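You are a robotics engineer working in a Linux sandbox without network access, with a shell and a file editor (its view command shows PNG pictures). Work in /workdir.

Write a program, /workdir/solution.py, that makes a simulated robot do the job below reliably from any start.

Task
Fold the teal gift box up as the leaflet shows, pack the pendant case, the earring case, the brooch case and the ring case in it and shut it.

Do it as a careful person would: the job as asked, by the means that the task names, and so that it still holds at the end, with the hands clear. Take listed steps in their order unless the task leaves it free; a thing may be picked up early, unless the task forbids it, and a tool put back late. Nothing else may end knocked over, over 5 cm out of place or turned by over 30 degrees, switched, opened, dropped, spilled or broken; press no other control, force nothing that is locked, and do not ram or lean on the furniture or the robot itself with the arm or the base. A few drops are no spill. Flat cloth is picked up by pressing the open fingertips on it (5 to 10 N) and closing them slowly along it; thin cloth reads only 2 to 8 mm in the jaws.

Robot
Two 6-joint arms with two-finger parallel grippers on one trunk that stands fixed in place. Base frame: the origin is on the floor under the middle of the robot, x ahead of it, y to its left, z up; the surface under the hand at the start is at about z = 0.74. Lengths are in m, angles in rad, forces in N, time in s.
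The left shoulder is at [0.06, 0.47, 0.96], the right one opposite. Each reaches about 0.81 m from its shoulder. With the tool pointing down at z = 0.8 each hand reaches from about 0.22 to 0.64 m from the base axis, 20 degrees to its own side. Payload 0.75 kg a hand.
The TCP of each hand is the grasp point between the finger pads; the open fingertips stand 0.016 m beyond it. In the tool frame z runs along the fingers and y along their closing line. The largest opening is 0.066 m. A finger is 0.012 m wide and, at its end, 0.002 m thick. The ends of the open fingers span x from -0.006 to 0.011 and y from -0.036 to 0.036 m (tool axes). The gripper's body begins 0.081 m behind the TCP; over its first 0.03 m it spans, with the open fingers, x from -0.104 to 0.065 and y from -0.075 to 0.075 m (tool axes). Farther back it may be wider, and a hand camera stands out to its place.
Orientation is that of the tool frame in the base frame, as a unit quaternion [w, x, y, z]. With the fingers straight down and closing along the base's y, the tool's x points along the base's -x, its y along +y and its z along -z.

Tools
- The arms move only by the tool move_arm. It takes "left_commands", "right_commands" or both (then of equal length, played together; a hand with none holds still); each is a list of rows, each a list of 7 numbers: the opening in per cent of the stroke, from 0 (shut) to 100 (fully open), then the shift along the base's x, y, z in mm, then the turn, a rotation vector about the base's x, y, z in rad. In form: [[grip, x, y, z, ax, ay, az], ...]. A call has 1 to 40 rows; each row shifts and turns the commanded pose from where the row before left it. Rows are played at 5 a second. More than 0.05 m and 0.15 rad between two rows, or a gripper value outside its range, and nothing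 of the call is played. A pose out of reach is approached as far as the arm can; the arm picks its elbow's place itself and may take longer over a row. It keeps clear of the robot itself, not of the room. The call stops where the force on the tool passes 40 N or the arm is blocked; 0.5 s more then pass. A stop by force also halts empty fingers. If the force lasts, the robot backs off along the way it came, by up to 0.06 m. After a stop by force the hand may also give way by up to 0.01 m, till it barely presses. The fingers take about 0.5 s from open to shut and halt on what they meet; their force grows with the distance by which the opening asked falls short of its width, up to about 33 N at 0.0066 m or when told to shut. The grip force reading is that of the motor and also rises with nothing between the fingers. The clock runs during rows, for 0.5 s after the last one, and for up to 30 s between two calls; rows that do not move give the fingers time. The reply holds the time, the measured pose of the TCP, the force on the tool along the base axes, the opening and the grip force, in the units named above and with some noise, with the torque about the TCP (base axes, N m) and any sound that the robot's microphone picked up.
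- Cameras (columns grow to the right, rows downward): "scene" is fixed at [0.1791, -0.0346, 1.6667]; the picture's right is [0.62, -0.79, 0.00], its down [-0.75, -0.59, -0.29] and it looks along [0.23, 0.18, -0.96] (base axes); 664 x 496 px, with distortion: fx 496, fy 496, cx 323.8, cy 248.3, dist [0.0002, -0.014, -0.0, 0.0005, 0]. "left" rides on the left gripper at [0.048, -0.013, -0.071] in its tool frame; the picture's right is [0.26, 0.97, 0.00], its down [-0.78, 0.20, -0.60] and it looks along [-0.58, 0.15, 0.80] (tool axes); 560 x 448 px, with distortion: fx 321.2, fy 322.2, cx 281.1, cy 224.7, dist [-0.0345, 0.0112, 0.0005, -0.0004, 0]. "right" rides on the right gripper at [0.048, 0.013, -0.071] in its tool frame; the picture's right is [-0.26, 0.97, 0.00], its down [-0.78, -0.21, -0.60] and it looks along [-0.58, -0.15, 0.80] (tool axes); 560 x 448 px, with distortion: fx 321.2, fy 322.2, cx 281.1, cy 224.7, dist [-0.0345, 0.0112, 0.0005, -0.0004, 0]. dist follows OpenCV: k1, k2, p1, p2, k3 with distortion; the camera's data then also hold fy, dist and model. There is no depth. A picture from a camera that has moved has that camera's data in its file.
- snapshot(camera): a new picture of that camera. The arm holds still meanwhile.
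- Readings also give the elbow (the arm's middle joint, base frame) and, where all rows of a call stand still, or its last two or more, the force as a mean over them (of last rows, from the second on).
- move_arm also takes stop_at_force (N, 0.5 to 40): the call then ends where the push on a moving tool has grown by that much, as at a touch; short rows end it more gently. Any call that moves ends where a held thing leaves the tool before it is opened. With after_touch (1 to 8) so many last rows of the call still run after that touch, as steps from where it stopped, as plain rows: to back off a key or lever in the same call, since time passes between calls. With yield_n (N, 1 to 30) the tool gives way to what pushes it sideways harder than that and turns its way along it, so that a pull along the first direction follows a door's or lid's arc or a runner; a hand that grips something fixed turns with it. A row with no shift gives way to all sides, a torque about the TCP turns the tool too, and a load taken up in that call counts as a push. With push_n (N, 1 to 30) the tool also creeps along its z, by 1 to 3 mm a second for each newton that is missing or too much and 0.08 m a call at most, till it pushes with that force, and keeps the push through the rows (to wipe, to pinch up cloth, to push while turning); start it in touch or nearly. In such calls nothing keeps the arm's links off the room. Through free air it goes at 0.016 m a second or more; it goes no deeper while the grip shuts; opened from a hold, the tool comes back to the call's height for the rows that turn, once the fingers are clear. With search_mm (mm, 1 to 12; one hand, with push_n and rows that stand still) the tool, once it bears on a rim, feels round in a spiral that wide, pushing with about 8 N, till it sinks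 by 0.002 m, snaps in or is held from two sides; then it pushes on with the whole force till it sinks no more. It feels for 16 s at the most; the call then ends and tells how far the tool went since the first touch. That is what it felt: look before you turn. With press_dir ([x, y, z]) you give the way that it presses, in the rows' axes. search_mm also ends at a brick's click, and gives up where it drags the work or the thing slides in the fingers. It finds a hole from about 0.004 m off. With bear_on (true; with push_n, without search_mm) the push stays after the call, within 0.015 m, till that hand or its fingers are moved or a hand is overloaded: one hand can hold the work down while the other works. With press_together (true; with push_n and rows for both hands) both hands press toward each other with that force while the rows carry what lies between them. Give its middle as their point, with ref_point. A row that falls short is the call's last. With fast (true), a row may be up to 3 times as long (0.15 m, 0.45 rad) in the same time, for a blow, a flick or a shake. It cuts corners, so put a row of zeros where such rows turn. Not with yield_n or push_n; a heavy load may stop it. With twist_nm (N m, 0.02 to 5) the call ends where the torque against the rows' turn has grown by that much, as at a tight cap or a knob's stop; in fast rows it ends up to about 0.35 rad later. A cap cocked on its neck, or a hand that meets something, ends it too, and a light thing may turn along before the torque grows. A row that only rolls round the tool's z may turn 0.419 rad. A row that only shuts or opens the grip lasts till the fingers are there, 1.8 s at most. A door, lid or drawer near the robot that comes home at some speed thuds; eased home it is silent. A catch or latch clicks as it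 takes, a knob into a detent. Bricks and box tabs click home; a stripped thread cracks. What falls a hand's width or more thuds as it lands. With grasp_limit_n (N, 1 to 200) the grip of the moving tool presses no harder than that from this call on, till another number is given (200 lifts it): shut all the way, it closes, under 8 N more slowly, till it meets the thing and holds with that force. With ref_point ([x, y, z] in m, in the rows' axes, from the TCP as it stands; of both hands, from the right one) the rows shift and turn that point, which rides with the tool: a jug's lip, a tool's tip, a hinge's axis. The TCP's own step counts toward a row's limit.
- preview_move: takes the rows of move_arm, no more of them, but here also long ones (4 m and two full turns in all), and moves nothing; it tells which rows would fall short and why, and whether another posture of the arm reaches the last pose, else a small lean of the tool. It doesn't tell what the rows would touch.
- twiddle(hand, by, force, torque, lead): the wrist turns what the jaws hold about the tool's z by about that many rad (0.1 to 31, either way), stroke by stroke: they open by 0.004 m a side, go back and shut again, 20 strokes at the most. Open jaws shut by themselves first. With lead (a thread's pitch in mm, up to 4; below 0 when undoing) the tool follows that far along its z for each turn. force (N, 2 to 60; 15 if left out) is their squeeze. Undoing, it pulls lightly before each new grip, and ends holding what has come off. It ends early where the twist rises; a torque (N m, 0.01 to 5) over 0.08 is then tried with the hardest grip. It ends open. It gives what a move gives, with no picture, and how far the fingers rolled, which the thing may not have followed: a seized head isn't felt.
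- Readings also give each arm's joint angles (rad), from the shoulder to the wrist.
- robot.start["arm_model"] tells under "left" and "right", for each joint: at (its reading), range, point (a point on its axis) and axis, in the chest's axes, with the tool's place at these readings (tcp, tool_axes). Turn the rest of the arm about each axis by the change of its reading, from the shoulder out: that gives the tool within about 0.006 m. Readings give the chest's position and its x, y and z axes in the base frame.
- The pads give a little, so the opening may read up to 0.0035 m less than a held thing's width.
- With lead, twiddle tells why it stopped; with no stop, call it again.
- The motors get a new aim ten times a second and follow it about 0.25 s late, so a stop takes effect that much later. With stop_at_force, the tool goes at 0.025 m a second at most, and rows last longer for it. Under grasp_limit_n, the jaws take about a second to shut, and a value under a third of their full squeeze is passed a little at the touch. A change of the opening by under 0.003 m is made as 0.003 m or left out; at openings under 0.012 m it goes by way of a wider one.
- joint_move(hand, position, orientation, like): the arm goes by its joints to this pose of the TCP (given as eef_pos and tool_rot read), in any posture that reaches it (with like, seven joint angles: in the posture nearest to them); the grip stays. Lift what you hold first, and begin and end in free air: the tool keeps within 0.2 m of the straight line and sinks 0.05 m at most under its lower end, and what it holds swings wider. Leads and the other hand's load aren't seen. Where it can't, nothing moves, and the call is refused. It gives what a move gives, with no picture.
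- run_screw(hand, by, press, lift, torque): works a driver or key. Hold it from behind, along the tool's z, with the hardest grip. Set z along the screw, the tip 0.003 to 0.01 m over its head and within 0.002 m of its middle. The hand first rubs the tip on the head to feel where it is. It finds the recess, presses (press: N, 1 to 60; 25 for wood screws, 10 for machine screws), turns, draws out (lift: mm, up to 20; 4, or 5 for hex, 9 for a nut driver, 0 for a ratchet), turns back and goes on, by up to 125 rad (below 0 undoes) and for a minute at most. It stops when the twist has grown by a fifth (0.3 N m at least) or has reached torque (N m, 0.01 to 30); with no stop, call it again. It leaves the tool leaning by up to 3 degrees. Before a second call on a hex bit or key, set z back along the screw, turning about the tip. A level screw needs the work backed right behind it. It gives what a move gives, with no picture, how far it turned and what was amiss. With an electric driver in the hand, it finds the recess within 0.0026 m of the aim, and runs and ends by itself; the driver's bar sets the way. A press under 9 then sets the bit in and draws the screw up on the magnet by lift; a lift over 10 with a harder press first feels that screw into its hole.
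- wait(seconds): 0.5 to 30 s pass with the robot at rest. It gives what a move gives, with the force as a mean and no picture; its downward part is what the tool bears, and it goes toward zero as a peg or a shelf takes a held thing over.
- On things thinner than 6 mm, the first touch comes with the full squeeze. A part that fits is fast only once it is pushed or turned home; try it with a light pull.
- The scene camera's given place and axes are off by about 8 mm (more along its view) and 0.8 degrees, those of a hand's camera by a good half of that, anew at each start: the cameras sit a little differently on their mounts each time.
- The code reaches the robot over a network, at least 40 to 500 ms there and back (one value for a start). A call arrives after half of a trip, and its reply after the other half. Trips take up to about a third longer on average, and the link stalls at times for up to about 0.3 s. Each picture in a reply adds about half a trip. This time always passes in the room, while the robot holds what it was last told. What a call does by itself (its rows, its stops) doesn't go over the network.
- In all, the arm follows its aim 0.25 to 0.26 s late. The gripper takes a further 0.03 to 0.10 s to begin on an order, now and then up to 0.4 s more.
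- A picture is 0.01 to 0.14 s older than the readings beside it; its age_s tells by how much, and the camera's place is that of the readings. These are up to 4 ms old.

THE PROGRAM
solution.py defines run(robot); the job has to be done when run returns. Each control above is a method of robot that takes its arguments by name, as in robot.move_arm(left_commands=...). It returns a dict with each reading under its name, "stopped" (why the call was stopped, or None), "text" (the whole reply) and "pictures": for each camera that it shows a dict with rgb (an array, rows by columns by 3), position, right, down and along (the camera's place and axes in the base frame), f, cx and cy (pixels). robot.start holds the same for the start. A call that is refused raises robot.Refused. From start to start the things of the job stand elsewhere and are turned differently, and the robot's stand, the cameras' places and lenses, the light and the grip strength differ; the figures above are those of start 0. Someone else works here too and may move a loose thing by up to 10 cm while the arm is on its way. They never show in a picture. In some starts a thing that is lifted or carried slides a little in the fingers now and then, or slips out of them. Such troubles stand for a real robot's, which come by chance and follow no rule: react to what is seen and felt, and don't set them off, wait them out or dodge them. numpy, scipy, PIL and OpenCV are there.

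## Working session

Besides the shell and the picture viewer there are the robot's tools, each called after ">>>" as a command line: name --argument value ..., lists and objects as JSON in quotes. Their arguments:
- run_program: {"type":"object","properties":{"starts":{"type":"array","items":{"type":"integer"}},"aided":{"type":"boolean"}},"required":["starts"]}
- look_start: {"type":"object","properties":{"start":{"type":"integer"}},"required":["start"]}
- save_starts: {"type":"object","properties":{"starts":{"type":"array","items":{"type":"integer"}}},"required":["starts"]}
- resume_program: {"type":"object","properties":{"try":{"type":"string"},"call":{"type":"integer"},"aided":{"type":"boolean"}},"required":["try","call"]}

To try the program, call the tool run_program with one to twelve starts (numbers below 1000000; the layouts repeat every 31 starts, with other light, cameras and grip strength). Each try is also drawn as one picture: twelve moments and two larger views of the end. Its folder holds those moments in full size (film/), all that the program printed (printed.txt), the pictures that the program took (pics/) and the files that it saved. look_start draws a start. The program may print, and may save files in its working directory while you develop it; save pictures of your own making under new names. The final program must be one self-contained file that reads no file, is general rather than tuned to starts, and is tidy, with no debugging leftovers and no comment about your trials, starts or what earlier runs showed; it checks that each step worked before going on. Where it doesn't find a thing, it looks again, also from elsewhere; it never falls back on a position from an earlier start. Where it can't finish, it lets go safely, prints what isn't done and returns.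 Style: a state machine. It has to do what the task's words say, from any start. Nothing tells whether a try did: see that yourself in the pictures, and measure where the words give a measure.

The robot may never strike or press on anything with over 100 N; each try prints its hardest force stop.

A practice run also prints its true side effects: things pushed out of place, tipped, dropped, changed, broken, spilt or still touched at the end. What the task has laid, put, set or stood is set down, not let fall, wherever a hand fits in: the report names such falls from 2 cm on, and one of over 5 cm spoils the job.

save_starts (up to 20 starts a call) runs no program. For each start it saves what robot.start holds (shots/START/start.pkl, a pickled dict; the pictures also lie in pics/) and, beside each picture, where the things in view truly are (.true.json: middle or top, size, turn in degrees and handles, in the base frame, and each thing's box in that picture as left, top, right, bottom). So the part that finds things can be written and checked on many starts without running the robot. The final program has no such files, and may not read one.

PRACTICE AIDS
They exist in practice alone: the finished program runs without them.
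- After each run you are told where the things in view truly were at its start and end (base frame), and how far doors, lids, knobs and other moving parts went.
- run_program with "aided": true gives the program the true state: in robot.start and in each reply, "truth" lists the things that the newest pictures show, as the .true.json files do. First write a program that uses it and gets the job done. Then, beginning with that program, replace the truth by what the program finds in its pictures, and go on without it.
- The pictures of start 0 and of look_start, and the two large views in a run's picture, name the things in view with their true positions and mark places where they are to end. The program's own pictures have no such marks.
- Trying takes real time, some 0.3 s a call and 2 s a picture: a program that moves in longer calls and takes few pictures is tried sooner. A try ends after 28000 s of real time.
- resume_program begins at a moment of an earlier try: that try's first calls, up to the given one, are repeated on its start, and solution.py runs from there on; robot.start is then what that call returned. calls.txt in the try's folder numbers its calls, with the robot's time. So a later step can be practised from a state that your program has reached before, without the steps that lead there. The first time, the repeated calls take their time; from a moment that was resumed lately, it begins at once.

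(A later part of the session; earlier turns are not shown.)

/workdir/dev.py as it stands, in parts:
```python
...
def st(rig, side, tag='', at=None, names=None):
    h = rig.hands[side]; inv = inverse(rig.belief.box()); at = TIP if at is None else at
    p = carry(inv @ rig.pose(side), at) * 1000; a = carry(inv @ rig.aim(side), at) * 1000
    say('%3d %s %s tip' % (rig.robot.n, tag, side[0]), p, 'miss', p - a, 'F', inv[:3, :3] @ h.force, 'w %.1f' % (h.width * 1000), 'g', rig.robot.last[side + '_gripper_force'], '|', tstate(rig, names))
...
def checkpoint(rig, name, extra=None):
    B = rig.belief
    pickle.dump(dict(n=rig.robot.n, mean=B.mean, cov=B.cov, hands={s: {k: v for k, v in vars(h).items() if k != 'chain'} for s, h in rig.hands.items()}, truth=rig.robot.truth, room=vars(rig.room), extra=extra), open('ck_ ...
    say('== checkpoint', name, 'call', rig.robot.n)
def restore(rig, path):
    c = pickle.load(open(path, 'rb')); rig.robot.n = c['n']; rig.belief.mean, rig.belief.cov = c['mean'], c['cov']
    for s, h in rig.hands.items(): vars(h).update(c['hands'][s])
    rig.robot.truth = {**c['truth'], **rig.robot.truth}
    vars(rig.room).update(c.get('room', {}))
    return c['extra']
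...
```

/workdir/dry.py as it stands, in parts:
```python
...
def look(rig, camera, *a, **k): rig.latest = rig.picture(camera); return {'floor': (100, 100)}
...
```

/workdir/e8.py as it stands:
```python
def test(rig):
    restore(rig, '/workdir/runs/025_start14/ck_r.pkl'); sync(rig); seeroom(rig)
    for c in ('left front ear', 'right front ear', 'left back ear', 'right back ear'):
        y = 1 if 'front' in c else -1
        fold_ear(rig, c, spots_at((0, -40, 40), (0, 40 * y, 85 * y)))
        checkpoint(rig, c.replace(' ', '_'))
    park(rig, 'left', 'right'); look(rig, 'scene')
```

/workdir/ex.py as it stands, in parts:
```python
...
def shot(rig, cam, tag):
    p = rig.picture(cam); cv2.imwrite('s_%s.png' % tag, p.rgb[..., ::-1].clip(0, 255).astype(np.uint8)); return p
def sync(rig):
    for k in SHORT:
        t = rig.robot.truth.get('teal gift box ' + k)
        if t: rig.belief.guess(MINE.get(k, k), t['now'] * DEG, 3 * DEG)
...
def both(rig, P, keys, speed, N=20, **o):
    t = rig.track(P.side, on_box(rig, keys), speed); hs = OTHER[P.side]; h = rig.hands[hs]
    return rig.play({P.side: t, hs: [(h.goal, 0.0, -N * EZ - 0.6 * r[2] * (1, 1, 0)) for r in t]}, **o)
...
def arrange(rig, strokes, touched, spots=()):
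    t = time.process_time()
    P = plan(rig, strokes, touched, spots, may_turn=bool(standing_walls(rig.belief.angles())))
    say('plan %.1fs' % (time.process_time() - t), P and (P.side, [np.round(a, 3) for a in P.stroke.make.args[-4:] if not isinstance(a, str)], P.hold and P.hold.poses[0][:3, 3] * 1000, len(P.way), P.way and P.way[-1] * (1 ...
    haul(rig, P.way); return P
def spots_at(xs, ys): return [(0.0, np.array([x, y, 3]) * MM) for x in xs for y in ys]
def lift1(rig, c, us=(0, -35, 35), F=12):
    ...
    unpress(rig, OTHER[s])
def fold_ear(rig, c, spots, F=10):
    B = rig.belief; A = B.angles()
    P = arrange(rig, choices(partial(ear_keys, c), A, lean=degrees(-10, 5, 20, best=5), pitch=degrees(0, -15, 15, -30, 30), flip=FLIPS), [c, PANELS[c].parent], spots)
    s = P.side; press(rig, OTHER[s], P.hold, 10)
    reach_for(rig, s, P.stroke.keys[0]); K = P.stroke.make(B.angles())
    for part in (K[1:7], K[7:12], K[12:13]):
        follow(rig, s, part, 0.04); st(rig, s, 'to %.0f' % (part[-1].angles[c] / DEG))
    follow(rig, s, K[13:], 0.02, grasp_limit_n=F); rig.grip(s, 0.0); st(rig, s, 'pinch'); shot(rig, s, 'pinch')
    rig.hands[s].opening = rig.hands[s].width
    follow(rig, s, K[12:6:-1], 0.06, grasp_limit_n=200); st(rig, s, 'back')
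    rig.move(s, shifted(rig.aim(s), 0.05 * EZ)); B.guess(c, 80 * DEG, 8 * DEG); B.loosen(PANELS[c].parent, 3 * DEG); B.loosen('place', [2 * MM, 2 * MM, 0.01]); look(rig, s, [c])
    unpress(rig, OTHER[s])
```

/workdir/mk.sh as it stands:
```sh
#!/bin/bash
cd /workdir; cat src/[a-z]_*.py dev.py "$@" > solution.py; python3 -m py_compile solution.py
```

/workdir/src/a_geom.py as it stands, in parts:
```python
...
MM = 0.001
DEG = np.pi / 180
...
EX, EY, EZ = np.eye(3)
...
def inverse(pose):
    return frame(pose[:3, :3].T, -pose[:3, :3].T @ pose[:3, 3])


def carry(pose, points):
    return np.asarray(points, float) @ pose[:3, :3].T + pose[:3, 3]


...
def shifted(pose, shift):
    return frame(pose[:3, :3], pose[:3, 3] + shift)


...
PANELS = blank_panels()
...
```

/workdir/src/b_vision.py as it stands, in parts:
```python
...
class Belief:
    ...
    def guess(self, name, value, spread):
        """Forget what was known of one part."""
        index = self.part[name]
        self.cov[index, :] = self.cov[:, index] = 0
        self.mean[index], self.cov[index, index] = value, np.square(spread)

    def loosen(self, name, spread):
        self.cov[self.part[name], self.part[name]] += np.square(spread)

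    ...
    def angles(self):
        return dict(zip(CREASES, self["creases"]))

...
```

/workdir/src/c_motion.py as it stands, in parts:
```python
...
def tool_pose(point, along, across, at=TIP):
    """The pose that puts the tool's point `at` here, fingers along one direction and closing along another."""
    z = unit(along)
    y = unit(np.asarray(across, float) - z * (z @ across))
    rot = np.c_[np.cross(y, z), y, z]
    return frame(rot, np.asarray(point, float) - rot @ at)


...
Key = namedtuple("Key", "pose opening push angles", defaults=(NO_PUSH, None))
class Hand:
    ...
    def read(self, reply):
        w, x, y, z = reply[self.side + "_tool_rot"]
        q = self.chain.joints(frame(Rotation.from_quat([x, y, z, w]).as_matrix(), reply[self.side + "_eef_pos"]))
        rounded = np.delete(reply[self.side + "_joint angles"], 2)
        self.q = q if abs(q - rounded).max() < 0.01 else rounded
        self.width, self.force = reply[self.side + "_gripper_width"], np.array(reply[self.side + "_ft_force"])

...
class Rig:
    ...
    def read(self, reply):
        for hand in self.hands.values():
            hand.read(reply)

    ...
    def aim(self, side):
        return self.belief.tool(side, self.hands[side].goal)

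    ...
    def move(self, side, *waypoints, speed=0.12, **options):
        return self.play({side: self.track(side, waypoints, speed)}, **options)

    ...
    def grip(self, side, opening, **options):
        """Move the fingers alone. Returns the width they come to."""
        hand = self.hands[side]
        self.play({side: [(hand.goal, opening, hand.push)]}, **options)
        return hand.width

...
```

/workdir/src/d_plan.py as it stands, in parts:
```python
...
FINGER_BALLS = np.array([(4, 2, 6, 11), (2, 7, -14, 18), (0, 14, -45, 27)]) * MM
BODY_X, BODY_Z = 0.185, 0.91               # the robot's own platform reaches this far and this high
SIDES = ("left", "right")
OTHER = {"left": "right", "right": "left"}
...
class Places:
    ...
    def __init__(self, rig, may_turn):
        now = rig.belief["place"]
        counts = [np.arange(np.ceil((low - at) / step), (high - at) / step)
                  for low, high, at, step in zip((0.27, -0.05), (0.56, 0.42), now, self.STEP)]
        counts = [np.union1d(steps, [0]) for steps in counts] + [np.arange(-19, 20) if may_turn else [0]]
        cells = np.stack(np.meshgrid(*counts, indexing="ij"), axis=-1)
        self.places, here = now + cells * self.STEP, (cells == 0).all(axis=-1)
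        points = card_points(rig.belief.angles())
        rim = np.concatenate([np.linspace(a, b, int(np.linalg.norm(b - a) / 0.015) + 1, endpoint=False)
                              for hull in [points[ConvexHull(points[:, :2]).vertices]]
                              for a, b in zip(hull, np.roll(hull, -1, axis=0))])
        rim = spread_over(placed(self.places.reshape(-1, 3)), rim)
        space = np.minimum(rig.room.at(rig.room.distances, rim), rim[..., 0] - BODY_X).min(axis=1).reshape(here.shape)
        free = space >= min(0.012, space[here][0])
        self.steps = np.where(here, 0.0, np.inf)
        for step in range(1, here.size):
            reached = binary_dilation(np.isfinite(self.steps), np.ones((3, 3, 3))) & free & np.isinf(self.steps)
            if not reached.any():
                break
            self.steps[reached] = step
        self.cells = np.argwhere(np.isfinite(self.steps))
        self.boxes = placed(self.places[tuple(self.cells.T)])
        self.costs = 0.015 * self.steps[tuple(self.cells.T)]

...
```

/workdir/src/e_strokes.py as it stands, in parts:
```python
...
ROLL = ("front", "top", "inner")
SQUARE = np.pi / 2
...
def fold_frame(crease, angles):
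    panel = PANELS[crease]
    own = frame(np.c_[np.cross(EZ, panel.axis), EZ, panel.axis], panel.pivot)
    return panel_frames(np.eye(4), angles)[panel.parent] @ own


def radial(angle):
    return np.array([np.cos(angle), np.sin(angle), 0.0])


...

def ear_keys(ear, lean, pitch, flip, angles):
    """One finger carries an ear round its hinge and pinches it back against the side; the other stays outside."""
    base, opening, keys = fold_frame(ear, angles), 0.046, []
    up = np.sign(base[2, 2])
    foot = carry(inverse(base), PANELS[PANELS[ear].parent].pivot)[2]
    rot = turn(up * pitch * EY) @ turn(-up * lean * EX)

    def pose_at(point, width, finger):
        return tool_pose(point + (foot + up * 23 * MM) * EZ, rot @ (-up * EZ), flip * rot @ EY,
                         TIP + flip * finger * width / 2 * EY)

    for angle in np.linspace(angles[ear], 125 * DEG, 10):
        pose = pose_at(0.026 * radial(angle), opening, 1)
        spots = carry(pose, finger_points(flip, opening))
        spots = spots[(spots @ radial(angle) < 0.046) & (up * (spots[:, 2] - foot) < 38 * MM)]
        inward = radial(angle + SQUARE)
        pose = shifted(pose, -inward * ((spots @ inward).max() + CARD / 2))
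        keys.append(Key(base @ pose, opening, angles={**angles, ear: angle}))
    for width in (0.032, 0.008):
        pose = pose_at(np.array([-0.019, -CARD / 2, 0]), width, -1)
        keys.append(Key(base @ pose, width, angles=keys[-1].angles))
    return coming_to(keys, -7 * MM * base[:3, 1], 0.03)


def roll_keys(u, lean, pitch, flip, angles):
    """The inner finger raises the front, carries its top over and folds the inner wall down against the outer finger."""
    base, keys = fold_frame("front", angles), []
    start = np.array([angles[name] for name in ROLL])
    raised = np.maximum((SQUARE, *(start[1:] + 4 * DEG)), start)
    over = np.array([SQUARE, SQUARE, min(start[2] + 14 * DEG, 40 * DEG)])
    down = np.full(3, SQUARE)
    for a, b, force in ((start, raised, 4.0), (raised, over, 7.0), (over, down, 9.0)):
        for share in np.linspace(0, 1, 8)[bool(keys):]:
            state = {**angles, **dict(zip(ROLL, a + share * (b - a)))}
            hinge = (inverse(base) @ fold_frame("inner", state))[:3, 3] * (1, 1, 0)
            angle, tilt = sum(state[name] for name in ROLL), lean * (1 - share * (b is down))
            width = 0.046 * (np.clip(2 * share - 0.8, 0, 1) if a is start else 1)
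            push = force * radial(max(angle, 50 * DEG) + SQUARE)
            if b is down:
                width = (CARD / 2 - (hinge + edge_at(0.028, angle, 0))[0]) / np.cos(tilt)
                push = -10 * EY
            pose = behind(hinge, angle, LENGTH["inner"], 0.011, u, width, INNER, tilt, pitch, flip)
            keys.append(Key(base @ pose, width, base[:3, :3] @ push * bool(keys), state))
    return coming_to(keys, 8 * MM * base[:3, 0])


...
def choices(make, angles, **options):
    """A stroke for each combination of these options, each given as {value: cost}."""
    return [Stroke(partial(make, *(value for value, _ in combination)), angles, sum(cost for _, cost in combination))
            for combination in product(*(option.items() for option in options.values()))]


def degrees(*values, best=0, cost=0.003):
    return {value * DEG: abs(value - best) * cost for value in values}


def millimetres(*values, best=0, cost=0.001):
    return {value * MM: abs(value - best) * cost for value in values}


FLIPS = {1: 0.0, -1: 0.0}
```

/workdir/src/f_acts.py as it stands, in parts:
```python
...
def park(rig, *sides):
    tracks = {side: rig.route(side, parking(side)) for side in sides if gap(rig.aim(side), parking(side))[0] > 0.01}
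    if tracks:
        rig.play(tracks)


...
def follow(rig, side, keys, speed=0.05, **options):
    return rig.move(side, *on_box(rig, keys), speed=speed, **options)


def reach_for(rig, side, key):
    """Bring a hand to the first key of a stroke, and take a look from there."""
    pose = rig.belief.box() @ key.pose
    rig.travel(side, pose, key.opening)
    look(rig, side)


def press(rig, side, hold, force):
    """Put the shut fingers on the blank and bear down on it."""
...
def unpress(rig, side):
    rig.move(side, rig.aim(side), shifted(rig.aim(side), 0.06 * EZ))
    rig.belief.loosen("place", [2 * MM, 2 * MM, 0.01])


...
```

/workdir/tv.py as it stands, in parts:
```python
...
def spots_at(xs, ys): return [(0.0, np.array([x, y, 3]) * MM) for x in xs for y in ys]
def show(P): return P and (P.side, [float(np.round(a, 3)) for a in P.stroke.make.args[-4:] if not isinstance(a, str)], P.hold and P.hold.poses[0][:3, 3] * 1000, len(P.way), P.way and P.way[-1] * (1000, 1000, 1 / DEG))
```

```bash
cd /workdir; ./L 210
```

```text
/workdir/runs/028_start14/
 76  look s 243/281 box 380 110 y-56.5 Ls 80~1 Rs 78~1 LF -12~3 RF -10~1 LB -11~2 RB -10~2 | box 380 113 742 y-56 t0 Ls 82 Rs 77? LF -12 RF -10? LB -12 RB -10?
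plan 7.5s ('left', [np.float64(0.087), np.float64(0.0), np.int64(-1)], array([40., 44., 19.]), 8, array([ 365.2,   -9.9, -136.5]))
 78  look l 76/80 box 381 110 y-56.5 Ls 81~0 Rs 77~0 LF -13~3 RF -10~1 LB -12~0 RB -10~2 | box 380 113 742 y-56 t0 Ls 82 Rs 77 LF -12 RF -10? LB -12 RB -10?
 84  look l 80/93 box 366 -9 y-135.1 Ls 81~0 Rs 77~0 LF -13~3 RF -10~1 LB -12~0 RB -10~2 | box 369 -7 742 y-135 t0 Ls 81 Rs 77 LF -12 RF -10? LB -12 RB -10
 89  look l 127/132 box 369 -11 y-135.0 Ls 81~0 Rs 77~0 LF -11~0 RF -10~1 LB -12~0 RB -10~2 | box 369 -7 741 y-135 t0 Ls 81 Rs 77 LF -12 RF -10 LB -12 RB -10
 90 to 49 l tip [-106.9  -91.5   23.8] miss [-2.8  1.  -0.2] F [-2.1 -2.  -3.4] w 45.9 g 0.1 | box 369 -7 741 y-135 t0 Ls 102 Rs 77 LF 9 RF -10? LB -12 RB -10
 91 to 125 l tip [-88.7 -57.8  27.2] miss [-1.7 -2.3  0.5] F [-0.4 -8.3  2.8] w 45.9 g 0.0 | box 369 -7 741 y-135 t0 Ls 132 Rs 77 RF -10? LB -12 RB -10 in 1
 92 to 125 l tip [-81.3 -47.4  25.7] miss [-5.7 -3.2  0.5] F [-3.8 -9.1  3.1] w 31.6 g 0.0 | box 369 -7 741 y-135 t0 Ls 135 Rs 77 LF -2 RF -10? LB -12 RB -10 in 1
 94 pinch l tip [-89.2 -46.2  25. ] miss [-1.7 -2.   0.7] F [-0.6 -4.5  1.8] w 0.0 g 18.0 | box 369 -7 741 y-135 t0 Ls 98 Rs 77 LF -2 RF -10? LB -12 RB -10 in 1
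 96 back l tip [-96.6 -84.3  28. ] miss [-0.   4.5  2.8] F [-0.8  7.4 -2.6] w 45.4 g 0.2 | box 368 -6 741 y-134 t0 Ls 116 Rs 77 LF 3 RF -10? LB -12 RB -10 in 1
 98  look l 125/155 box 367 -11 y-134.1 Ls 82~0 Rs 77~0 LF 69~1 RF -10~1 LB -12~0 RB -10~2 | box 368 -6 741 y-134 t0 Ls 82 Rs 77 LF 2 RF -10? LB -12 RB -10 in 1?
== checkpoint left_front_ear call 99
plan 7.4s ('left', [np.float64(0.087), np.float64(0.0), np.int64(-1)], array([40., 89., 19.]), 5, array([ 442. ,    4.3, -184.1]))
102  look l 108/122 box 366 -10 y-134.0 Ls 82~0 Rs 77~0 LF 69~1 RF -10~1 LB -12~0 RB -10~1 | box 368 -7 742 y-134 t0 Ls 82 Rs 77 LF 2 RF -10 LB -12 RB -10? in 1
108  look l 111/127 box 429 1 y-173.1 Ls 82~0 Rs 77~0 LF 69~1 RF -10~1 LB -12~0 RB -10~1 | box 432 4 742 y-173 t0 Ls 81 Rs 77 LF 2 RF -10? LB -12 RB -10? in 1
110  look l 188/198 box 429 -0 y-172.9 Ls 82~0 Rs 76~0 LF 69~1 RF -10~0 LB -12~0 RB -11~0 | box 432 4 742 y-173 t0 Ls 81 Rs 77 LF 2? RF -10 LB -12? RB -10 in 1
116  look l 198/205 box 442 6 y-183.5 Ls 82~0 Rs 76~0 LF 69~1 RF -10~0 LB -12~0 RB -11~0 | box 446 11 742 y177 t0 Ls 81 Rs 76 LF 2? RF -10 LB -12? RB -10 in 1
121  look l 31/34 box 442 7 y-183.5 Ls 82~0 Rs 76~0 LF 69~1 RF -10~0 LB -12~0 RB -11~0 | box 446 11 741 y177 t0 Ls 81? Rs 76 LF 2? RF -10 LB -12 RB -10 in 1?
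122 to 50 l tip [106.9 -91.1  20.6] miss [ 2.9 -0.6 -2.2] F [ 4.4 -4.8  0.4] w 45.9 g 0.1 | box 446 11 742 y177 t0 Ls 81? Rs 95 LF 2? RF 15 LB -12 RB -10 in 1
123 to 125 l tip [ 92.3 -57.3  25.7] miss [ 2.6 -2.5 -0.8] F [ 5.5 -7.4  1.7] w 45.9 g 0.1 | box 454 3 742 y172 t0 Ls 81? Rs 104 LF 2? RF 4 LB -12 RB -10 fr -1 top 1 in 1
124 to 125 l tip [ 81.2 -46.7  25.1] miss [ 3.5 -2.5 -0.9] F [ 6.2 -7.   1.6] w 31.6 g 0.2 | box 454 3 742 y172 t0 Ls 81? Rs 114 LF 2? RF 3 LB -12 RB -10 top 1 in 1
126 pinch l tip [ 89.6 -43.2  25.5] miss [0.1 1.  1.4] F [-1.4  0.6 -2.4] w 0.0 g 17.7 | box 454 3 741 y172 t0 Ls 81? Rs 77 LF 2? RF 3 LB -12 RB -10 top 1 in 1
128 back l tip [ 97.8 -85.2  24.8] miss [0.5 1.2 0.2] F [-3.2  6.  -2.3] w 45.6 g 0.1 | box 455 3 741 y172 t0 Ls 81? Rs 87 LF 2? RF 4 LB -12 RB -10 top 1 in 1
130  look l FAIL box 442 7 y-183.5 Ls 82~0 Rs 76~3 LF 69~1 RF 80~8 LB -12~0 RB -11~0 | box 455 3 741 y172 t0 Ls 81? Rs 77 LF 2? RF 3 LB -12 RB -10 top 1 in 1
== checkpoint right_front_ear call 131
plan 7.9s ('left', [np.float64(0.087), np.float64(0.0), np.int64(-1)], array([ -4., -85.,  19.]), 10, array([351.9,   6.9, -83.5]))
134  look l 217/248 box 452 -0 y-188.4 Ls 82~0 Rs 76~0 LF 69~1 RF 87~1 LB -12~0 RB -11~0 | box 455 3 742 y172 t0 Ls 81? Rs 77 LF 2? RF 3 LB -12? RB -10 top 1 in 1
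140  look l 182/231 box 407 8 y-153.3 Ls 82~0 Rs 76~0 LF 69~1 RF 87~0 LB -12~0 RB -11~0 | box 410 10 742 y-153 t0 Ls 81 Rs 76 LF 2? RF 3 LB -12? RB -10 top 1 in 1
142  look l 87/97 box 408 8 y-153.4 Ls 82~0 Rs 76~0 LF 69~1 RF 87~0 LB -12~0 RB -11~0 | box 410 10 742 y-153 t0 Ls 81 Rs 76 LF 2 RF 3? LB -12 RB -10? top 1 in 1?
148  look l 81/101 box 352 11 y-83.9 Ls 82~0 Rs 76~0 LF 69~1 RF 87~0 LB -12~0 RB -11~0 fr -2~1 | box 354 10 742 y-83 t0 Ls 79 Rs 76 LF 2 RF 3? LB -12 RB -10? top 1 in 1?
153  look l FAIL box 352 11 y-83.9 Ls 82~0 Rs 76~0 LF 69~1 RF 87~0 LB -12~0 RB -11~0 fr -2~1 | box 354 10 742 y-83 t0 Ls 79 Rs 76 LF 2 RF 3 LB -12 RB -10? top 1 in 1
154 to 49 l tip [-106.4   89.2   24.3] miss [-4.  -1.6 -0.1] F [-6.8 -4.1  1.4] w 45.9 g 0.0 | box 354 10 742 y-83 t0 Ls 98 Rs 76 LF 2 RF 3 LB 13 RB -10? top 1 in 1
155 to 125 l tip [-90.5  60.8  30.9] miss [-3.3  6.   4.3] F [ 3.9  4.4 -0.8] w 45.9 g 0.0 | box 353 9 742 y-84 t0 Ls 123 Rs 76 RF 3 RB -10? in 1 bk -1
156 to 125 l tip [-79.1  46.   26.8] miss [-3.8  1.8  1.8] F [-6.9 -1.6  1.6] w 31.4 g 0.0 | box 353 9 741 y-84 t0 Ls 133 Rs 76 RF 3 RB -10? in 1
158 pinch l tip [-89.4  43.1  26.9] miss [-2.1 -1.1  2.6] F [ 4.3  4.5 -2. ] w 0.0 g 26.2 | box 353 9 741 y-84 t0 Ls 92 Rs 76 RF 3 RB -10? in 1
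160 back l tip [-95.5  83.9  25.7] miss [-0.1 -2.8  0.2] F [-6.1 -5.1  2.7] w 46.2 g 0.1 | box 353 8 742 y-84 t0 Ls 116 Rs 76 RF 3 LB 3 RB -10? in 1
162  look l FAIL box 352 11 y-83.9 Ls 82~3 Rs 76~0 LF 69~1 RF 87~0 LB 80~8 RB -11~0 fr -2~1 | box 353 8 742 y-84 t1 Ls 82 Rs 76 RF 3 LB 1 RB -10? fr 1 in 1 bk -1
== checkpoint left_back_ear call 163
plan 7.0s ('right', [np.float64(0.087), np.float64(0.0), np.int64(1)], array([  4., -85.,  19.]), 5, array([ 396.9,   85.5, -133.9]))
166  look l 68/76 box 352 6 y-84.6 Ls 82~1 Rs 76~0 LF 69~1 RF 87~0 LB 80~8 RB -11~0 fr -2~1 | box 353 8 742 y-84 t0 Ls 82 Rs 76 RF 3? LB 1 RB -10? in 1
172  look l 69/78 box 397 85 y-133.7 Ls 82~0 Rs 76~0 LF 69~1 RF 87~0 LB 80~8 RB -11~0 fr -2~1 | box 397 89 742 y-133 t0 Ls 81 Rs 76 RF 3? LB 1 RB -10? in 1
176  look r 41/47 box 394 88 y-133.8 Ls 82~0 Rs 76~0 LF 69~1 RF 87~0 LB 80~8 RB -11~0 | box 397 89 742 y-133 t0 Ls 81 Rs 76 RF 3 LB 1? RB -10 in 1
177 to 50 r tip [108.1  88.9  20.5] miss [ 3.9 -1.7 -2.3] F [7.8 1.4 1. ] w 45.6 g 0.1 | box 397 89 742 y-133 t0 Ls 81 Rs 96 RF 3 LB 1? RB 14 in 1
178 to 125 r tip [92.9 86.7 21.5] miss [ 3.2 31.9 -5. ] F [12.3 16.8  2.5] w 44.8 g 0.1 | box 398 92 743 y-132 t1 Ls 81 Rs 111 RF 2 LB 1? RB 17 fr 1 in 1 bk -5
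179 to 125 r tip [80.6 84.5 22.4] miss [ 2.9 40.3 -3.6] F [21.5 18.8  7. ] w 30.2 g 0.1 | box 398 95 744 y-131 t2 Ls 81 Rs 113 RF 1 LB 1? RB 20 fr 1 in 1 bk -7
181 pinch r tip [85.3 76.3 26.4] miss [-4.2 32.1  2.3] F [-2.9 13.  -0.4] w 0.0 g 0.0 | box 389 89 744 y-137 t2 Ls 81? Rs 109 LB 1? RB 20 fr 2 in 1 bk -5 lid 2
183 back r tip [96.7 82.7 23.5] miss [-0.8 -3.8 -1. ] F [-9.9 -2.5 -3.8] w 46.5 g 1.0 | box 396 94 744 y-134 t2 Ls 81 Rs 108 RF -0 LB 1? RB 17 fr 2 top 2 in 1 bk -4 lid 2?
185  look r FAIL box 394 88 y-133.8 Ls 82~0 Rs 76~3 LF 69~1 RF 87~0 LB 80~8 RB 80~8 | box 395 90 762 y-134 t12 Ls 81 Rs 106 RF -1 LB 1? RB 8 fr 2 top 9 in 1 bk -3 lid 2?
== checkpoint right_back_ear call 186
188  look s FAIL box 394 88 y-133.8 Ls 82~0 Rs 76~3 LF 69~1 RF 87~0 LB 80~8 RB 80~8 | box 329 -325 826 y-145 t30 Ls 81? Rs 74 RF -0 LB 1 RB 78 fr 2? top 3? in 3? bk -2 lid -1 flap 1
up0 [(0.755, 0.23), (0.775, 0.2), (0.795, 0.19), (0.82, 0.19), (0.85, 0.18), (0.88, None)] every row is in reach
up90 [(0.755, 0.25), (0.775, 0.2), (0.795, 0.2), (0.82, 0.18), (0.85, 0.17), (0.88, 0.07)] left hand would fall short: row 31, 32, 33, 34, 35, 36, 37 (row 31: joint 6 at its end (1 is at the shoulder); short by
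in25 [(0.755, 0.37), (0.775, 0.37), (0.795, 0.36), (0.82, 0.33), (0.85, 0.31), (0.88, 0.28)] left hand would fall short: row 10, 11, 12, 13, 14, 15, 16, 17, 18, 19, 20, 21, 22, 23, 24, 25, 26, 27, 28, 29, 30, 3
out25 [(0.755, 0.18), (0.775, 0.18), (0.795, 0.18), (0.82, 0.18), (0.85, 0.18), (0.88, None)] every row is in reach
```

```bash
cd /workdir; python3 - <<'EOF'
s=open('src/e_strokes.py').read()
a=s.index('def ear_keys'); b=s.index('def roll_keys')
s=s[:a]+'''def ear_keys(ear, pitch, flip, angles, end=160 * DEG):
    """The fingers take an ear by its faces from above, and turn it about its hinge."""
    base = fold_frame(ear, angles)
    up = np.sign(base[2, 2]) * EZ
    height = carry(inverse(base), PANELS[PANELS[ear].parent].pivot) * EZ + 23 * MM * up

    def key(angle, over=0.0):
        along = -np.cos(pitch) * up - np.sin(pitch) * radial(angle)
        pose = tool_pose(0.032 * radial(angle) + height + over * up, along, flip * radial(angle + SQUARE))
        return Key(base @ pose, 0.026, angles={**angles, ear: angle})

    return [key(angles[ear], 0.035)] + [key(angle) for angle in np.linspace(angles[ear], end, 13)]


'''+s[b:]
open('src/e_strokes.py','w').write(s)
s=open('src/d_plan.py').read()
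s=s.replace("0.185, 0.91  ","0.188, 0.855 ")
open('src/d_plan.py','w').write(s)
s=open('ex.py').read()
a=s.index('def fold_ear')
s=s[:a]+'''def fold_ear(rig, c, spots, F=12):
    B = rig.belief; A = B.angles()
    P = arrange(rig, choices(partial(ear_keys, c), A, pitch=degrees(0, -15, 15), flip=FLIPS), [c, PANELS[c].parent], spots)
    s = P.side; press(rig, OTHER[s], P.hold, 10)
    reach_for(rig, s, P.stroke.keys[0]); K = P.stroke.make(B.angles())
    follow(rig, s, K[:2]); rig.grip(s, 0.0, grasp_limit_n=F); st(rig, s, 'pinch')
    for part in (K[2:6], K[6:11], K[11:]):
        follow(rig, s, [k._replace(opening=0.0) for k in part], 0.06); st(rig, s, 'to %.0f' % (part[-1].angles[c] / DEG))
    back = [k._replace(opening=0.0) for k in K[::-1] if k.angles[c] > 80 * DEG]
    follow(rig, s, back, 0.08); rig.grip(s, 0.02, grasp_limit_n=200); st(rig, s, 'back')
    rig.move(s, shifted(rig.aim(s), 0.04 * EZ)); B.guess(c, 80 * DEG, 8 * DEG); B.loosen(PANELS[c].parent, 3 * DEG); B.loosen('place', [3 * MM, 3 * MM, 0.02]); sync(rig); look(rig, s, [c]); sync(rig)
    unpress(rig, OTHER[s])
'''
s=s.replace("[np.round(a, 3) for a in","[float(np.round(a, 3)) for a in")
open('ex.py','w').write(s)
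EOF
sed -i 's/self.costs = 0.015 \*/self.costs = 0.03 */' src/d_plan.py
./mk.sh ex.py e8.py; python3 dry.py 14 100000 | grep -E "plan|Error|File|rows" | cut -c1-150
```

```text
plan 1.6s ('left', [0.0, 1.0], array([44.9, 84. , 18.3]), 5, array([350.5,  34.4, -96.4]))
plan 1.6s ('right', [0.0, -1.0], array([-44.,  85.,  19.]), 3, array([395.5,  79.4, -76.4]))
plan 0.2s ('left', [0.0, -1.0], array([ 45.9, -85. ,  17.9]), 0, [])
plan 1.6s ('right', [0.0, 1.0], array([-44., -85.,  19.]), 3, array([ 365.5,   49.4, -106.4]))
rows 684
```

>>> resume_program --try "025_start14" --call 74 --aided true

```text
start 14: the program ran to its end; ended at 415 s after 87 calls; force stops 0; side effects: none; picture: runs/029_start14/film.png
truly, at the start (base frame, m): teal gift box middle [0.374, 0.113, 0.741], turned -55.0 degrees; pendant case middle [0.412, -0.235, 0.752], turned 6.0 degrees; teal gift box inside top [0.376, 0.114, 0.743], turned -55.0 degrees; earring case middle [0.494, -0.232, 0.752], turned -4.0 degrees; brooch case middle [0.409, -0.155, 0.752], turned -1.0 degrees; ring case middle [0.491, -0.152, 0.752], turned 10.0 degrees; order tray middle [0.451, -0.193, 0.744], turned 2.0 degrees; polishing cloth middle [0.458, -0.447, 0.756], its own corners [[0.374, -0.413, 0.741], [0.354, -0.495, 0.742], [0.524, -0.445, 0.741], [0.495, -0.322, 0.741]], 32% lying open; teal gift box front wall middle [0.303, 0.063, 0.741], turned to -0.0 degrees (shut 90.0, open 0.0); teal gift box wall top middle [0.284, 0.05, 0.741], turned to -0.0 degrees (shut 90.0, open 0.0); teal gift box inner wall middle [0.265, 0.037, 0.741], turned to 0.0 degrees (shut 90.0, open 0.0); teal gift box left front ear middle [0.241, 0.15, 0.741], turned to -0.0 degrees (shut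 90.0, open 0.0); teal gift box left side middle [0.313, 0.2, 0.741], turned to 0.0 degrees (shut 90.0, open 0.0); teal gift box right front ear middle [0.363, -0.025, 0.741], turned to -0.0 degrees (shut 90.0, open 0.0); teal gift box right side middle [0.435, 0.026, 0.741], turned to 0.0 degrees (shut 90.0, open 0.0); teal gift box back wall middle [0.445, 0.163, 0.741], turned to -0.0 degrees (shut 90.0, open 0.0)
truly, at the end (base frame, m): teal gift box middle [0.368, 0.067, 0.742], turned -96.0 degrees; pendant case middle [0.412, -0.235, 0.752], turned 6.0 degrees; teal gift box inside top [0.369, 0.066, 0.743], turned -96.0 degrees; earring case middle [0.494, -0.232, 0.752], turned -4.0 degrees; brooch case middle [0.409, -0.155, 0.752], turned -1.0 degrees; ring case middle [0.491, -0.152, 0.752], turned 10.0 degrees; polishing cloth middle [0.458, -0.447, 0.756], its own corners [[0.374, -0.413, 0.741], [0.354, -0.495, 0.742], [0.524, -0.445, 0.741], [0.495, -0.322, 0.741]], 32% lying open; folded work t-shirt middle [0.422, 0.541, 0.769], turned -89.0 degrees; folded work t-shirt middle [0.428, 0.533, 0.749], turned -91.0 degrees; order tray middle [0.451, -0.193, 0.744], turned 2.0 degrees; teal gift box left side middle [0.377, 0.156, 0.761], turned to 80.0 degrees (shut 90.0, open 0.0); teal gift box left front ear middle [0.308, 0.139, 0.765], turned to 81.9 degrees (shut 90.0, open 0.0); teal gift box left back ear middle [0.441, 0.127, 0.765], turned to 81.0 degrees (shut 90.0, open 0.0); teal gift box front wall middle [0.281, 0.075, 0.741], turned to 0.0 degrees (shut 90.0, open 0.0); teal gift box left lid wing middle [0.547, 0.146, 0.742], turned to 0.1 degrees (shut 90.0, open 0.0); teal gift box back wall middle [0.454, 0.058, 0.742], turned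 to -0.0 degrees (shut 90.0, open 0.0)
truly, parts that move: teal gift box front wall turns from 90 (shut) to 0 (open) degrees: -0 at the start, -0 to 0.5 on the way, 0 at the end; teal gift box wall top turns from 90 (shut) to 0 (open) degrees: -0 at the start, -0 to 0.2 on the way, 0.2 at the end; teal gift box inner wall turns from 90 (shut) to 0 (open) degrees: 0 at the start, 0 to 0 on the way, -0 at the end; teal gift box left front ear turns from 90 (shut) to 0 (open) degrees: -0 at the start, -12.1 to 153.5 on the way, 81.9 at the end; teal gift box left side turns from 90 (shut) to 0 (open) degrees: 0 at the start, 0 to 82 on the way, 80 at the end; teal gift box right front ear turns from 90 (shut) to 0 (open) degrees: -0 at the start, -10.4 to 152.5 on the way, 79.9 at the end; teal gift box right side turns from 90 (shut) to 0 (open) degrees: 0 at the start, 0 to 79.9 on the way, 76.9 at the end; teal gift box back wall turns from 90 (shut) to 0 (open) degrees: -0 at the start, -0.2 to 0.2 on the way, -0 at the end
```

```bash
cd /workdir; ./L 210 | sed 's/ look \(.\) \([0-9/FAIL]*\) box \([^ ]* [^ ]* [^ ]*\).*|/ look \1 \2 \3 |/'
```

```text
/workdir/runs/029_start14/
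 76  look s 243/281 380 110 y-56.5 | box 380 113 742 y-56 t0 Ls 82 Rs 77? LF -12 RF -10? LB -12 RB -10?
plan 1.5s ('left', [0.0, 1.0], array([45.9, 40. , 17.9]), 5, array([350.2,  35.1, -96.5]))
 78  look l 77/81 381 110 y-56.5 | box 380 113 742 y-56 t0 Ls 82 Rs 77 LF -12 RF -10? LB -12 RB -10?
 84  look l 79/92 349 36 y-96.5 | box 349 38 742 y-96 t0 Ls 81 Rs 77 LF -12 RF -10? LB -12 RB -10
 89  look l 60/64 350 35 y-96.5 | box 350 39 741 y-96 t0 Ls 81 Rs 77 LF -12 RF -10 LB -12? RB -10
 91 pinch l tip [-95.2 -93.8  22.7] miss [ 0.9  0.8 -0.5] F [-7.  -4.7  4.8] w 2.5 g 10.0 | box 350 39 741 y-96 t0 Ls 82 Rs 77 LF -9 RF -10 LB -12? RB -10
 92 to 46 l tip [-69.5 -85.6  26.8] miss [-2.3 -0.1 -0.9] F [-4.  -1.8 -0.5] w 2.2 g 14.0 | box 350 39 741 y-96 t0 Ls 81 Rs 77 LF 45 RF -10 LB -12? RB -10
 93 to 117 l tip [-63.5 -50.6  27.4] miss [-1.8 -2.  -1.1] F [-4.  -4.7  0.3] w 2.2 g 14.3 | box 350 39 741 y-96 t0 Ls 82 Rs 77 LF 116 RF -10 LB -12? RB -10
 94 to 160 l tip [-77.8 -36.6  25.7] miss [ 1.2 -3.5 -0.2] F [ 2.3  0.5 -2.1] w 2.8 g 14.0 | box 350 40 741 y-96 t0 Ls 80 Rs 77 LF 154 RF -10 LB -12 RB -10
 96 back l tip [-60.2 -64.7  28.1] miss [-2.  -0.7 -0.9] F [ 2.7  3.  -3.3] w 20.2 g 0.1 | box 351 40 741 y-96 t0 Ls 81 Rs 77 LF 82 RF -10 LB -12? RB -10
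 98  look l 123/155 351 35 y-96.3 | box 351 40 741 y-96 t0 Ls 81 Rs 77 LF 82 RF -10 LB -12? RB -10
== checkpoint left_front_ear call 99
plan 1.6s ('right', [0.0, -1.0], array([-44.,  85.,  19.]), 3, array([396. ,  80.3, -76.3]))
102  look l 88/95 351 36 y-96.3 | box 350 39 742 y-96 t0 Ls 81 Rs 77 LF 82 RF -10? LB -12 RB -10?
108  look l 89/96 395 81 y-76.9 | box 394 83 742 y-76 t0 Ls 81 Rs 77 LF 82 RF -10? LB -12 RB -10?
112  look r 83/91 396 79 y-76.7 | box 395 83 741 y-77 t0 Ls 80 Rs 77 LF 82? RF -10 LB -12 RB -10?
114 pinch r tip [ 96.2 -93.8  23.1] miss [-0.7  0.9  0.5] F [ 3.2 -3.8  3.9] w 2.2 g 13.6 | box 395 83 741 y-76 t0 Ls 80 Rs 76 LF 82? RF -10 LB -12 RB -10?
115 to 47 r tip [ 71.3 -85.1  29.2] miss [ 2.4 -0.1 -0. ] F [ 5.6 -5.9  2.2] w 2.2 g 13.5 | box 395 82 741 y-76 t0 Ls 80 Rs 77 LF 82? RF 47 LB -12 RB -10?
116 to 118 r tip [ 66.  -52.5  29.6] miss [ 2.  -4.2 -0.8] F [  7.7 -10.8   3.8] w 2.2 g 13.7 | box 395 83 741 y-77 t0 Ls 80 Rs 79 LF 82? RF 118 LB -12 RB -10?
117 to 160 r tip [ 78.9 -39.   27.2] miss [-2.1 -5.9  0.8] F [-2.7 -0.8  3.4] w 3.1 g 13.5 | box 396 83 741 y-76 t0 Ls 80 Rs 77 LF 82? RF 152 LB -12 RB -10
119 back r tip [ 62.1 -63.5  29.7] miss [ 1.6  0.  -1.5] F [-3.9  3.2 -2.6] w 20.2 g 0.0 | box 397 82 741 y-76 t0 Ls 80 Rs 77 LF 82? RF 80 LB -12 RB -10?
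121  look r 141/173 397 79 y-76.6 | box 397 82 741 y-76 t0 Ls 80 Rs 77 LF 82? RF 80 LB -12 RB -10?
== checkpoint right_front_ear call 122
plan 0.3s ('left', [0.0, -1.0], array([ 41.8, -89.7,  18.3]), 0, [])
126  look l 58/62 398 80 y-76.5 | box 397 83 742 y-76 t0 Ls 80 Rs 77 LF 82 RF 80 LB -12 RB -10?
128 pinch l tip [-95.1  95.2  23.6] miss [1.9 0.7 0.6] F [-3.4 -2.  -0.2] w 2.2 g 13.7 | box 397 82 742 y-76 t0 Ls 81 Rs 77 LF 82 RF 80 LB -11 RB -10?
129 to 45 l tip [-68.7  84.8  28.5] miss [-0.8 -1.   0.5] F [-2.8 -2.8  1.3] w 2.2 g 13.4 | box 396 83 742 y-76 t0 Ls 80 Rs 77 LF 82 RF 80 LB 44 RB -10?
130 to 117 l tip [-61.6  48.3  29.2] miss [ 0.5 -0.4  0.2] F [ 3.9  2.7 -0.5] w 2.2 g 13.2 | box 397 83 741 y-76 t0 Ls 80 Rs 77 LF 82 RF 80 LB 116 RB -10?
131 to 160 l tip [-77.5  32.8  26.9] miss [ 1.9 -0.3  0.9] F [ 5.4  3.3 -1.9] w 2.5 g 14.5 | box 397 83 742 y-76 t0 Ls 78 Rs 77 LF 82 RF 80 LB 156 RB -10?
133 back l tip [-58.5  63.9  29.5] miss [ 0.2 -0.4 -0. ] F [-0.7 -1.2  0.6] w 20.2 g 0.1 | box 397 83 741 y-76 t0 Ls 80 Rs 77 LF 82 RF 80 LB 81 RB -10?
135  look l 86/97 397 79 y-76.1 | box 397 83 741 y-76 t0 Ls 80 Rs 77 LF 82 RF 80 LB 81 RB -10?
== checkpoint left_back_ear call 136
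plan 0.5s ('right', [-0.262, 1.0], array([ -4., -85.,  19.]), 2, array([367.5,  63.7, -96.1]))
139  look l 76/80 395 79 y-76.2 | box 396 82 742 y-76 t0 Ls 80 Rs 77 LF 82 RF 80 LB 81 RB -10?
145  look l 76/79 368 64 y-95.9 | box 368 67 741 y-96 t0 Ls 80 Rs 77 LF 82 RF 80 LB 81 RB -10?
149  look r 59/62 366 63 y-95.8 | box 368 67 741 y-96 t0 Ls 80 Rs 77 LF 82 RF 80 LB 81? RB -10
151 pinch r tip [97.4 95.3 21.8] miss [ 0.1  0.6 -0.8] F [ 7.5 -3.5  2.4] w 2.2 g 19.4 | box 368 67 742 y-96 t0 Ls 80 Rs 77 LF 82 RF 80 LB 81? RB -10
152 to 46 r tip [69.  85.7 28.6] miss [-0.1  0.4 -0.6] F [-5.9  4.6 -3.2] w 2.2 g 19.7 | box 368 67 742 y-96 t0 Ls 80? Rs 77 LF 82 RF 80 LB 81? RB 46
153 to 117 r tip [63.6 47.3 29.8] miss [-0.3 -1.2 -0.5] F [ 6.1 -4.9  1.1] w 2.2 g 14.0 | box 368 66 742 y-96 t0 Ls 80 Rs 76 LF 82 RF 80 LB 81? RB 117
154 to 160 r tip [79.8 32.5 27.8] miss [-1.1 -0.6  1.4] F [ 5.1 -5.9  0.9] w 3.9 g 14.3 | box 368 66 742 y-96 t0 Ls 80 Rs 71 LF 82 RF 80 LB 81? RB 152 fr 0
156 back r tip [59.3 63.  31. ] miss [-1.2 -0.8 -0.2] F [-6.8  3.6 -2.3] w 20.2 g 0.2 | box 368 66 742 y-96 t0 Ls 80 Rs 77 LF 82 RF 80 LB 81? RB 81
158  look r 84/95 368 63 y-96.9 | box 368 66 742 y-96 t0 Ls 80 Rs 77 LF 82 RF 80 LB 81? RB 81
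== checkpoint right_back_ear call 159
161  look s 332/397 369 64 y-96.1 | box 368 67 742 y-96 t0 Ls 80 Rs 77? LF 82 RF 80? LB 81 RB 81?
```

```bash
cd /workdir; cat >> ex.py <<'EOF'
RN = ('fr', 'top', 'in', 'Ls', 'Rs', 'LF', 'RF')
def roll(rig, N=18):
    B = rig.belief; A = B.angles()
    P = arrange(rig, choices(roll_keys, A, u=millimetres(0), lean=degrees(15, 25, 35, best=30), pitch=degrees(0, -15, 15, cost=0.008), flip=FLIPS), ROLL, spots_at((0, -40, 40), (0, 30)))
    s = P.side; press(rig, OTHER[s], P.hold, N)
    reach_for(rig, s, P.stroke.keys[0]); sync(rig); K = P.stroke.make(B.angles()); n = len(K)
    for part in (K[1:5], K[5:8], K[8:10], K[10:14], K[14:17], K[17:19], K[19:21], K[21:]):
        both(rig, P, part, 0.04, N); st(rig, s, 'to %s' % [round(part[-1].angles[c] / DEG) for c in ROLL], names=RN)
        if part[-1] is K[16]: shot(rig, s, 'over'); shot(rig, 'scene', 'over_s')
    rig.grip(s, 0.0); st(rig, s, 'pinch', names=RN); shot(rig, s, 'pinch')
    rig.move(s, Key(rig.aim(s), 0.0)); rig.grip(s, 0.03); st(rig, s, 'open', names=RN)
    rig.move(s, shifted(rig.aim(s), 0.05 * EZ)); B.loosen('place', [3 * MM, 3 * MM, 0.02]); sync(rig); look(rig, s)
    unpress(rig, OTHER[s])
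EOF
cat > e10.py <<'EOF'
def test(rig):
    restore(rig, '/workdir/runs/029_start14/ck_right_back_ear.pkl'); sync(rig)
    lift1(rig, 'inner', us=(0,)); sync(rig); checkpoint(rig, 'lifted')
    roll(rig); checkpoint(rig, 'rolled')
    park(rig, 'left', 'right'); look(rig, 'scene')
EOF
./mk.sh ex.py e10.py; python3 dry.py 14 100000 | grep -E "plan|Error|File|rows" | cut -c1-150
cat > L <<'EOF'
#!/bin/bash
d=$(ls -d /workdir/runs/*/ | tail -1); echo $d; cat $d/log.txt | sed 's/ look \(.\) \([0-9/FAIL]*\) box \([^ ]* [^ ]* [^ ]*\).*|/ look \1 \2 \3 |/' | cut -c1-${1:-200}
EOF
```

```text
  File "solution.py", line 1431, in run
  File "solution.py", line 1519, in test
  File "solution.py", line 1506, in roll
  File "solution.py", line 1467, in arrange
AttributeError: 'NoneType' object has no attribute 'way'
plan 0.2s ('left', [0.0, 0.0, -1.0], None, 2, array([397.7,  93.5, -76.9]))
plan 0.4s None
  File "solution.py", line 1431, in run
  File "solution.py", line 1519, in test
  File "solution.py", line 1506, in roll
  File "solution.py", line 1467, in arrange
AttributeError: 'NoneType' object has no attribute 'way'
rows 116
```

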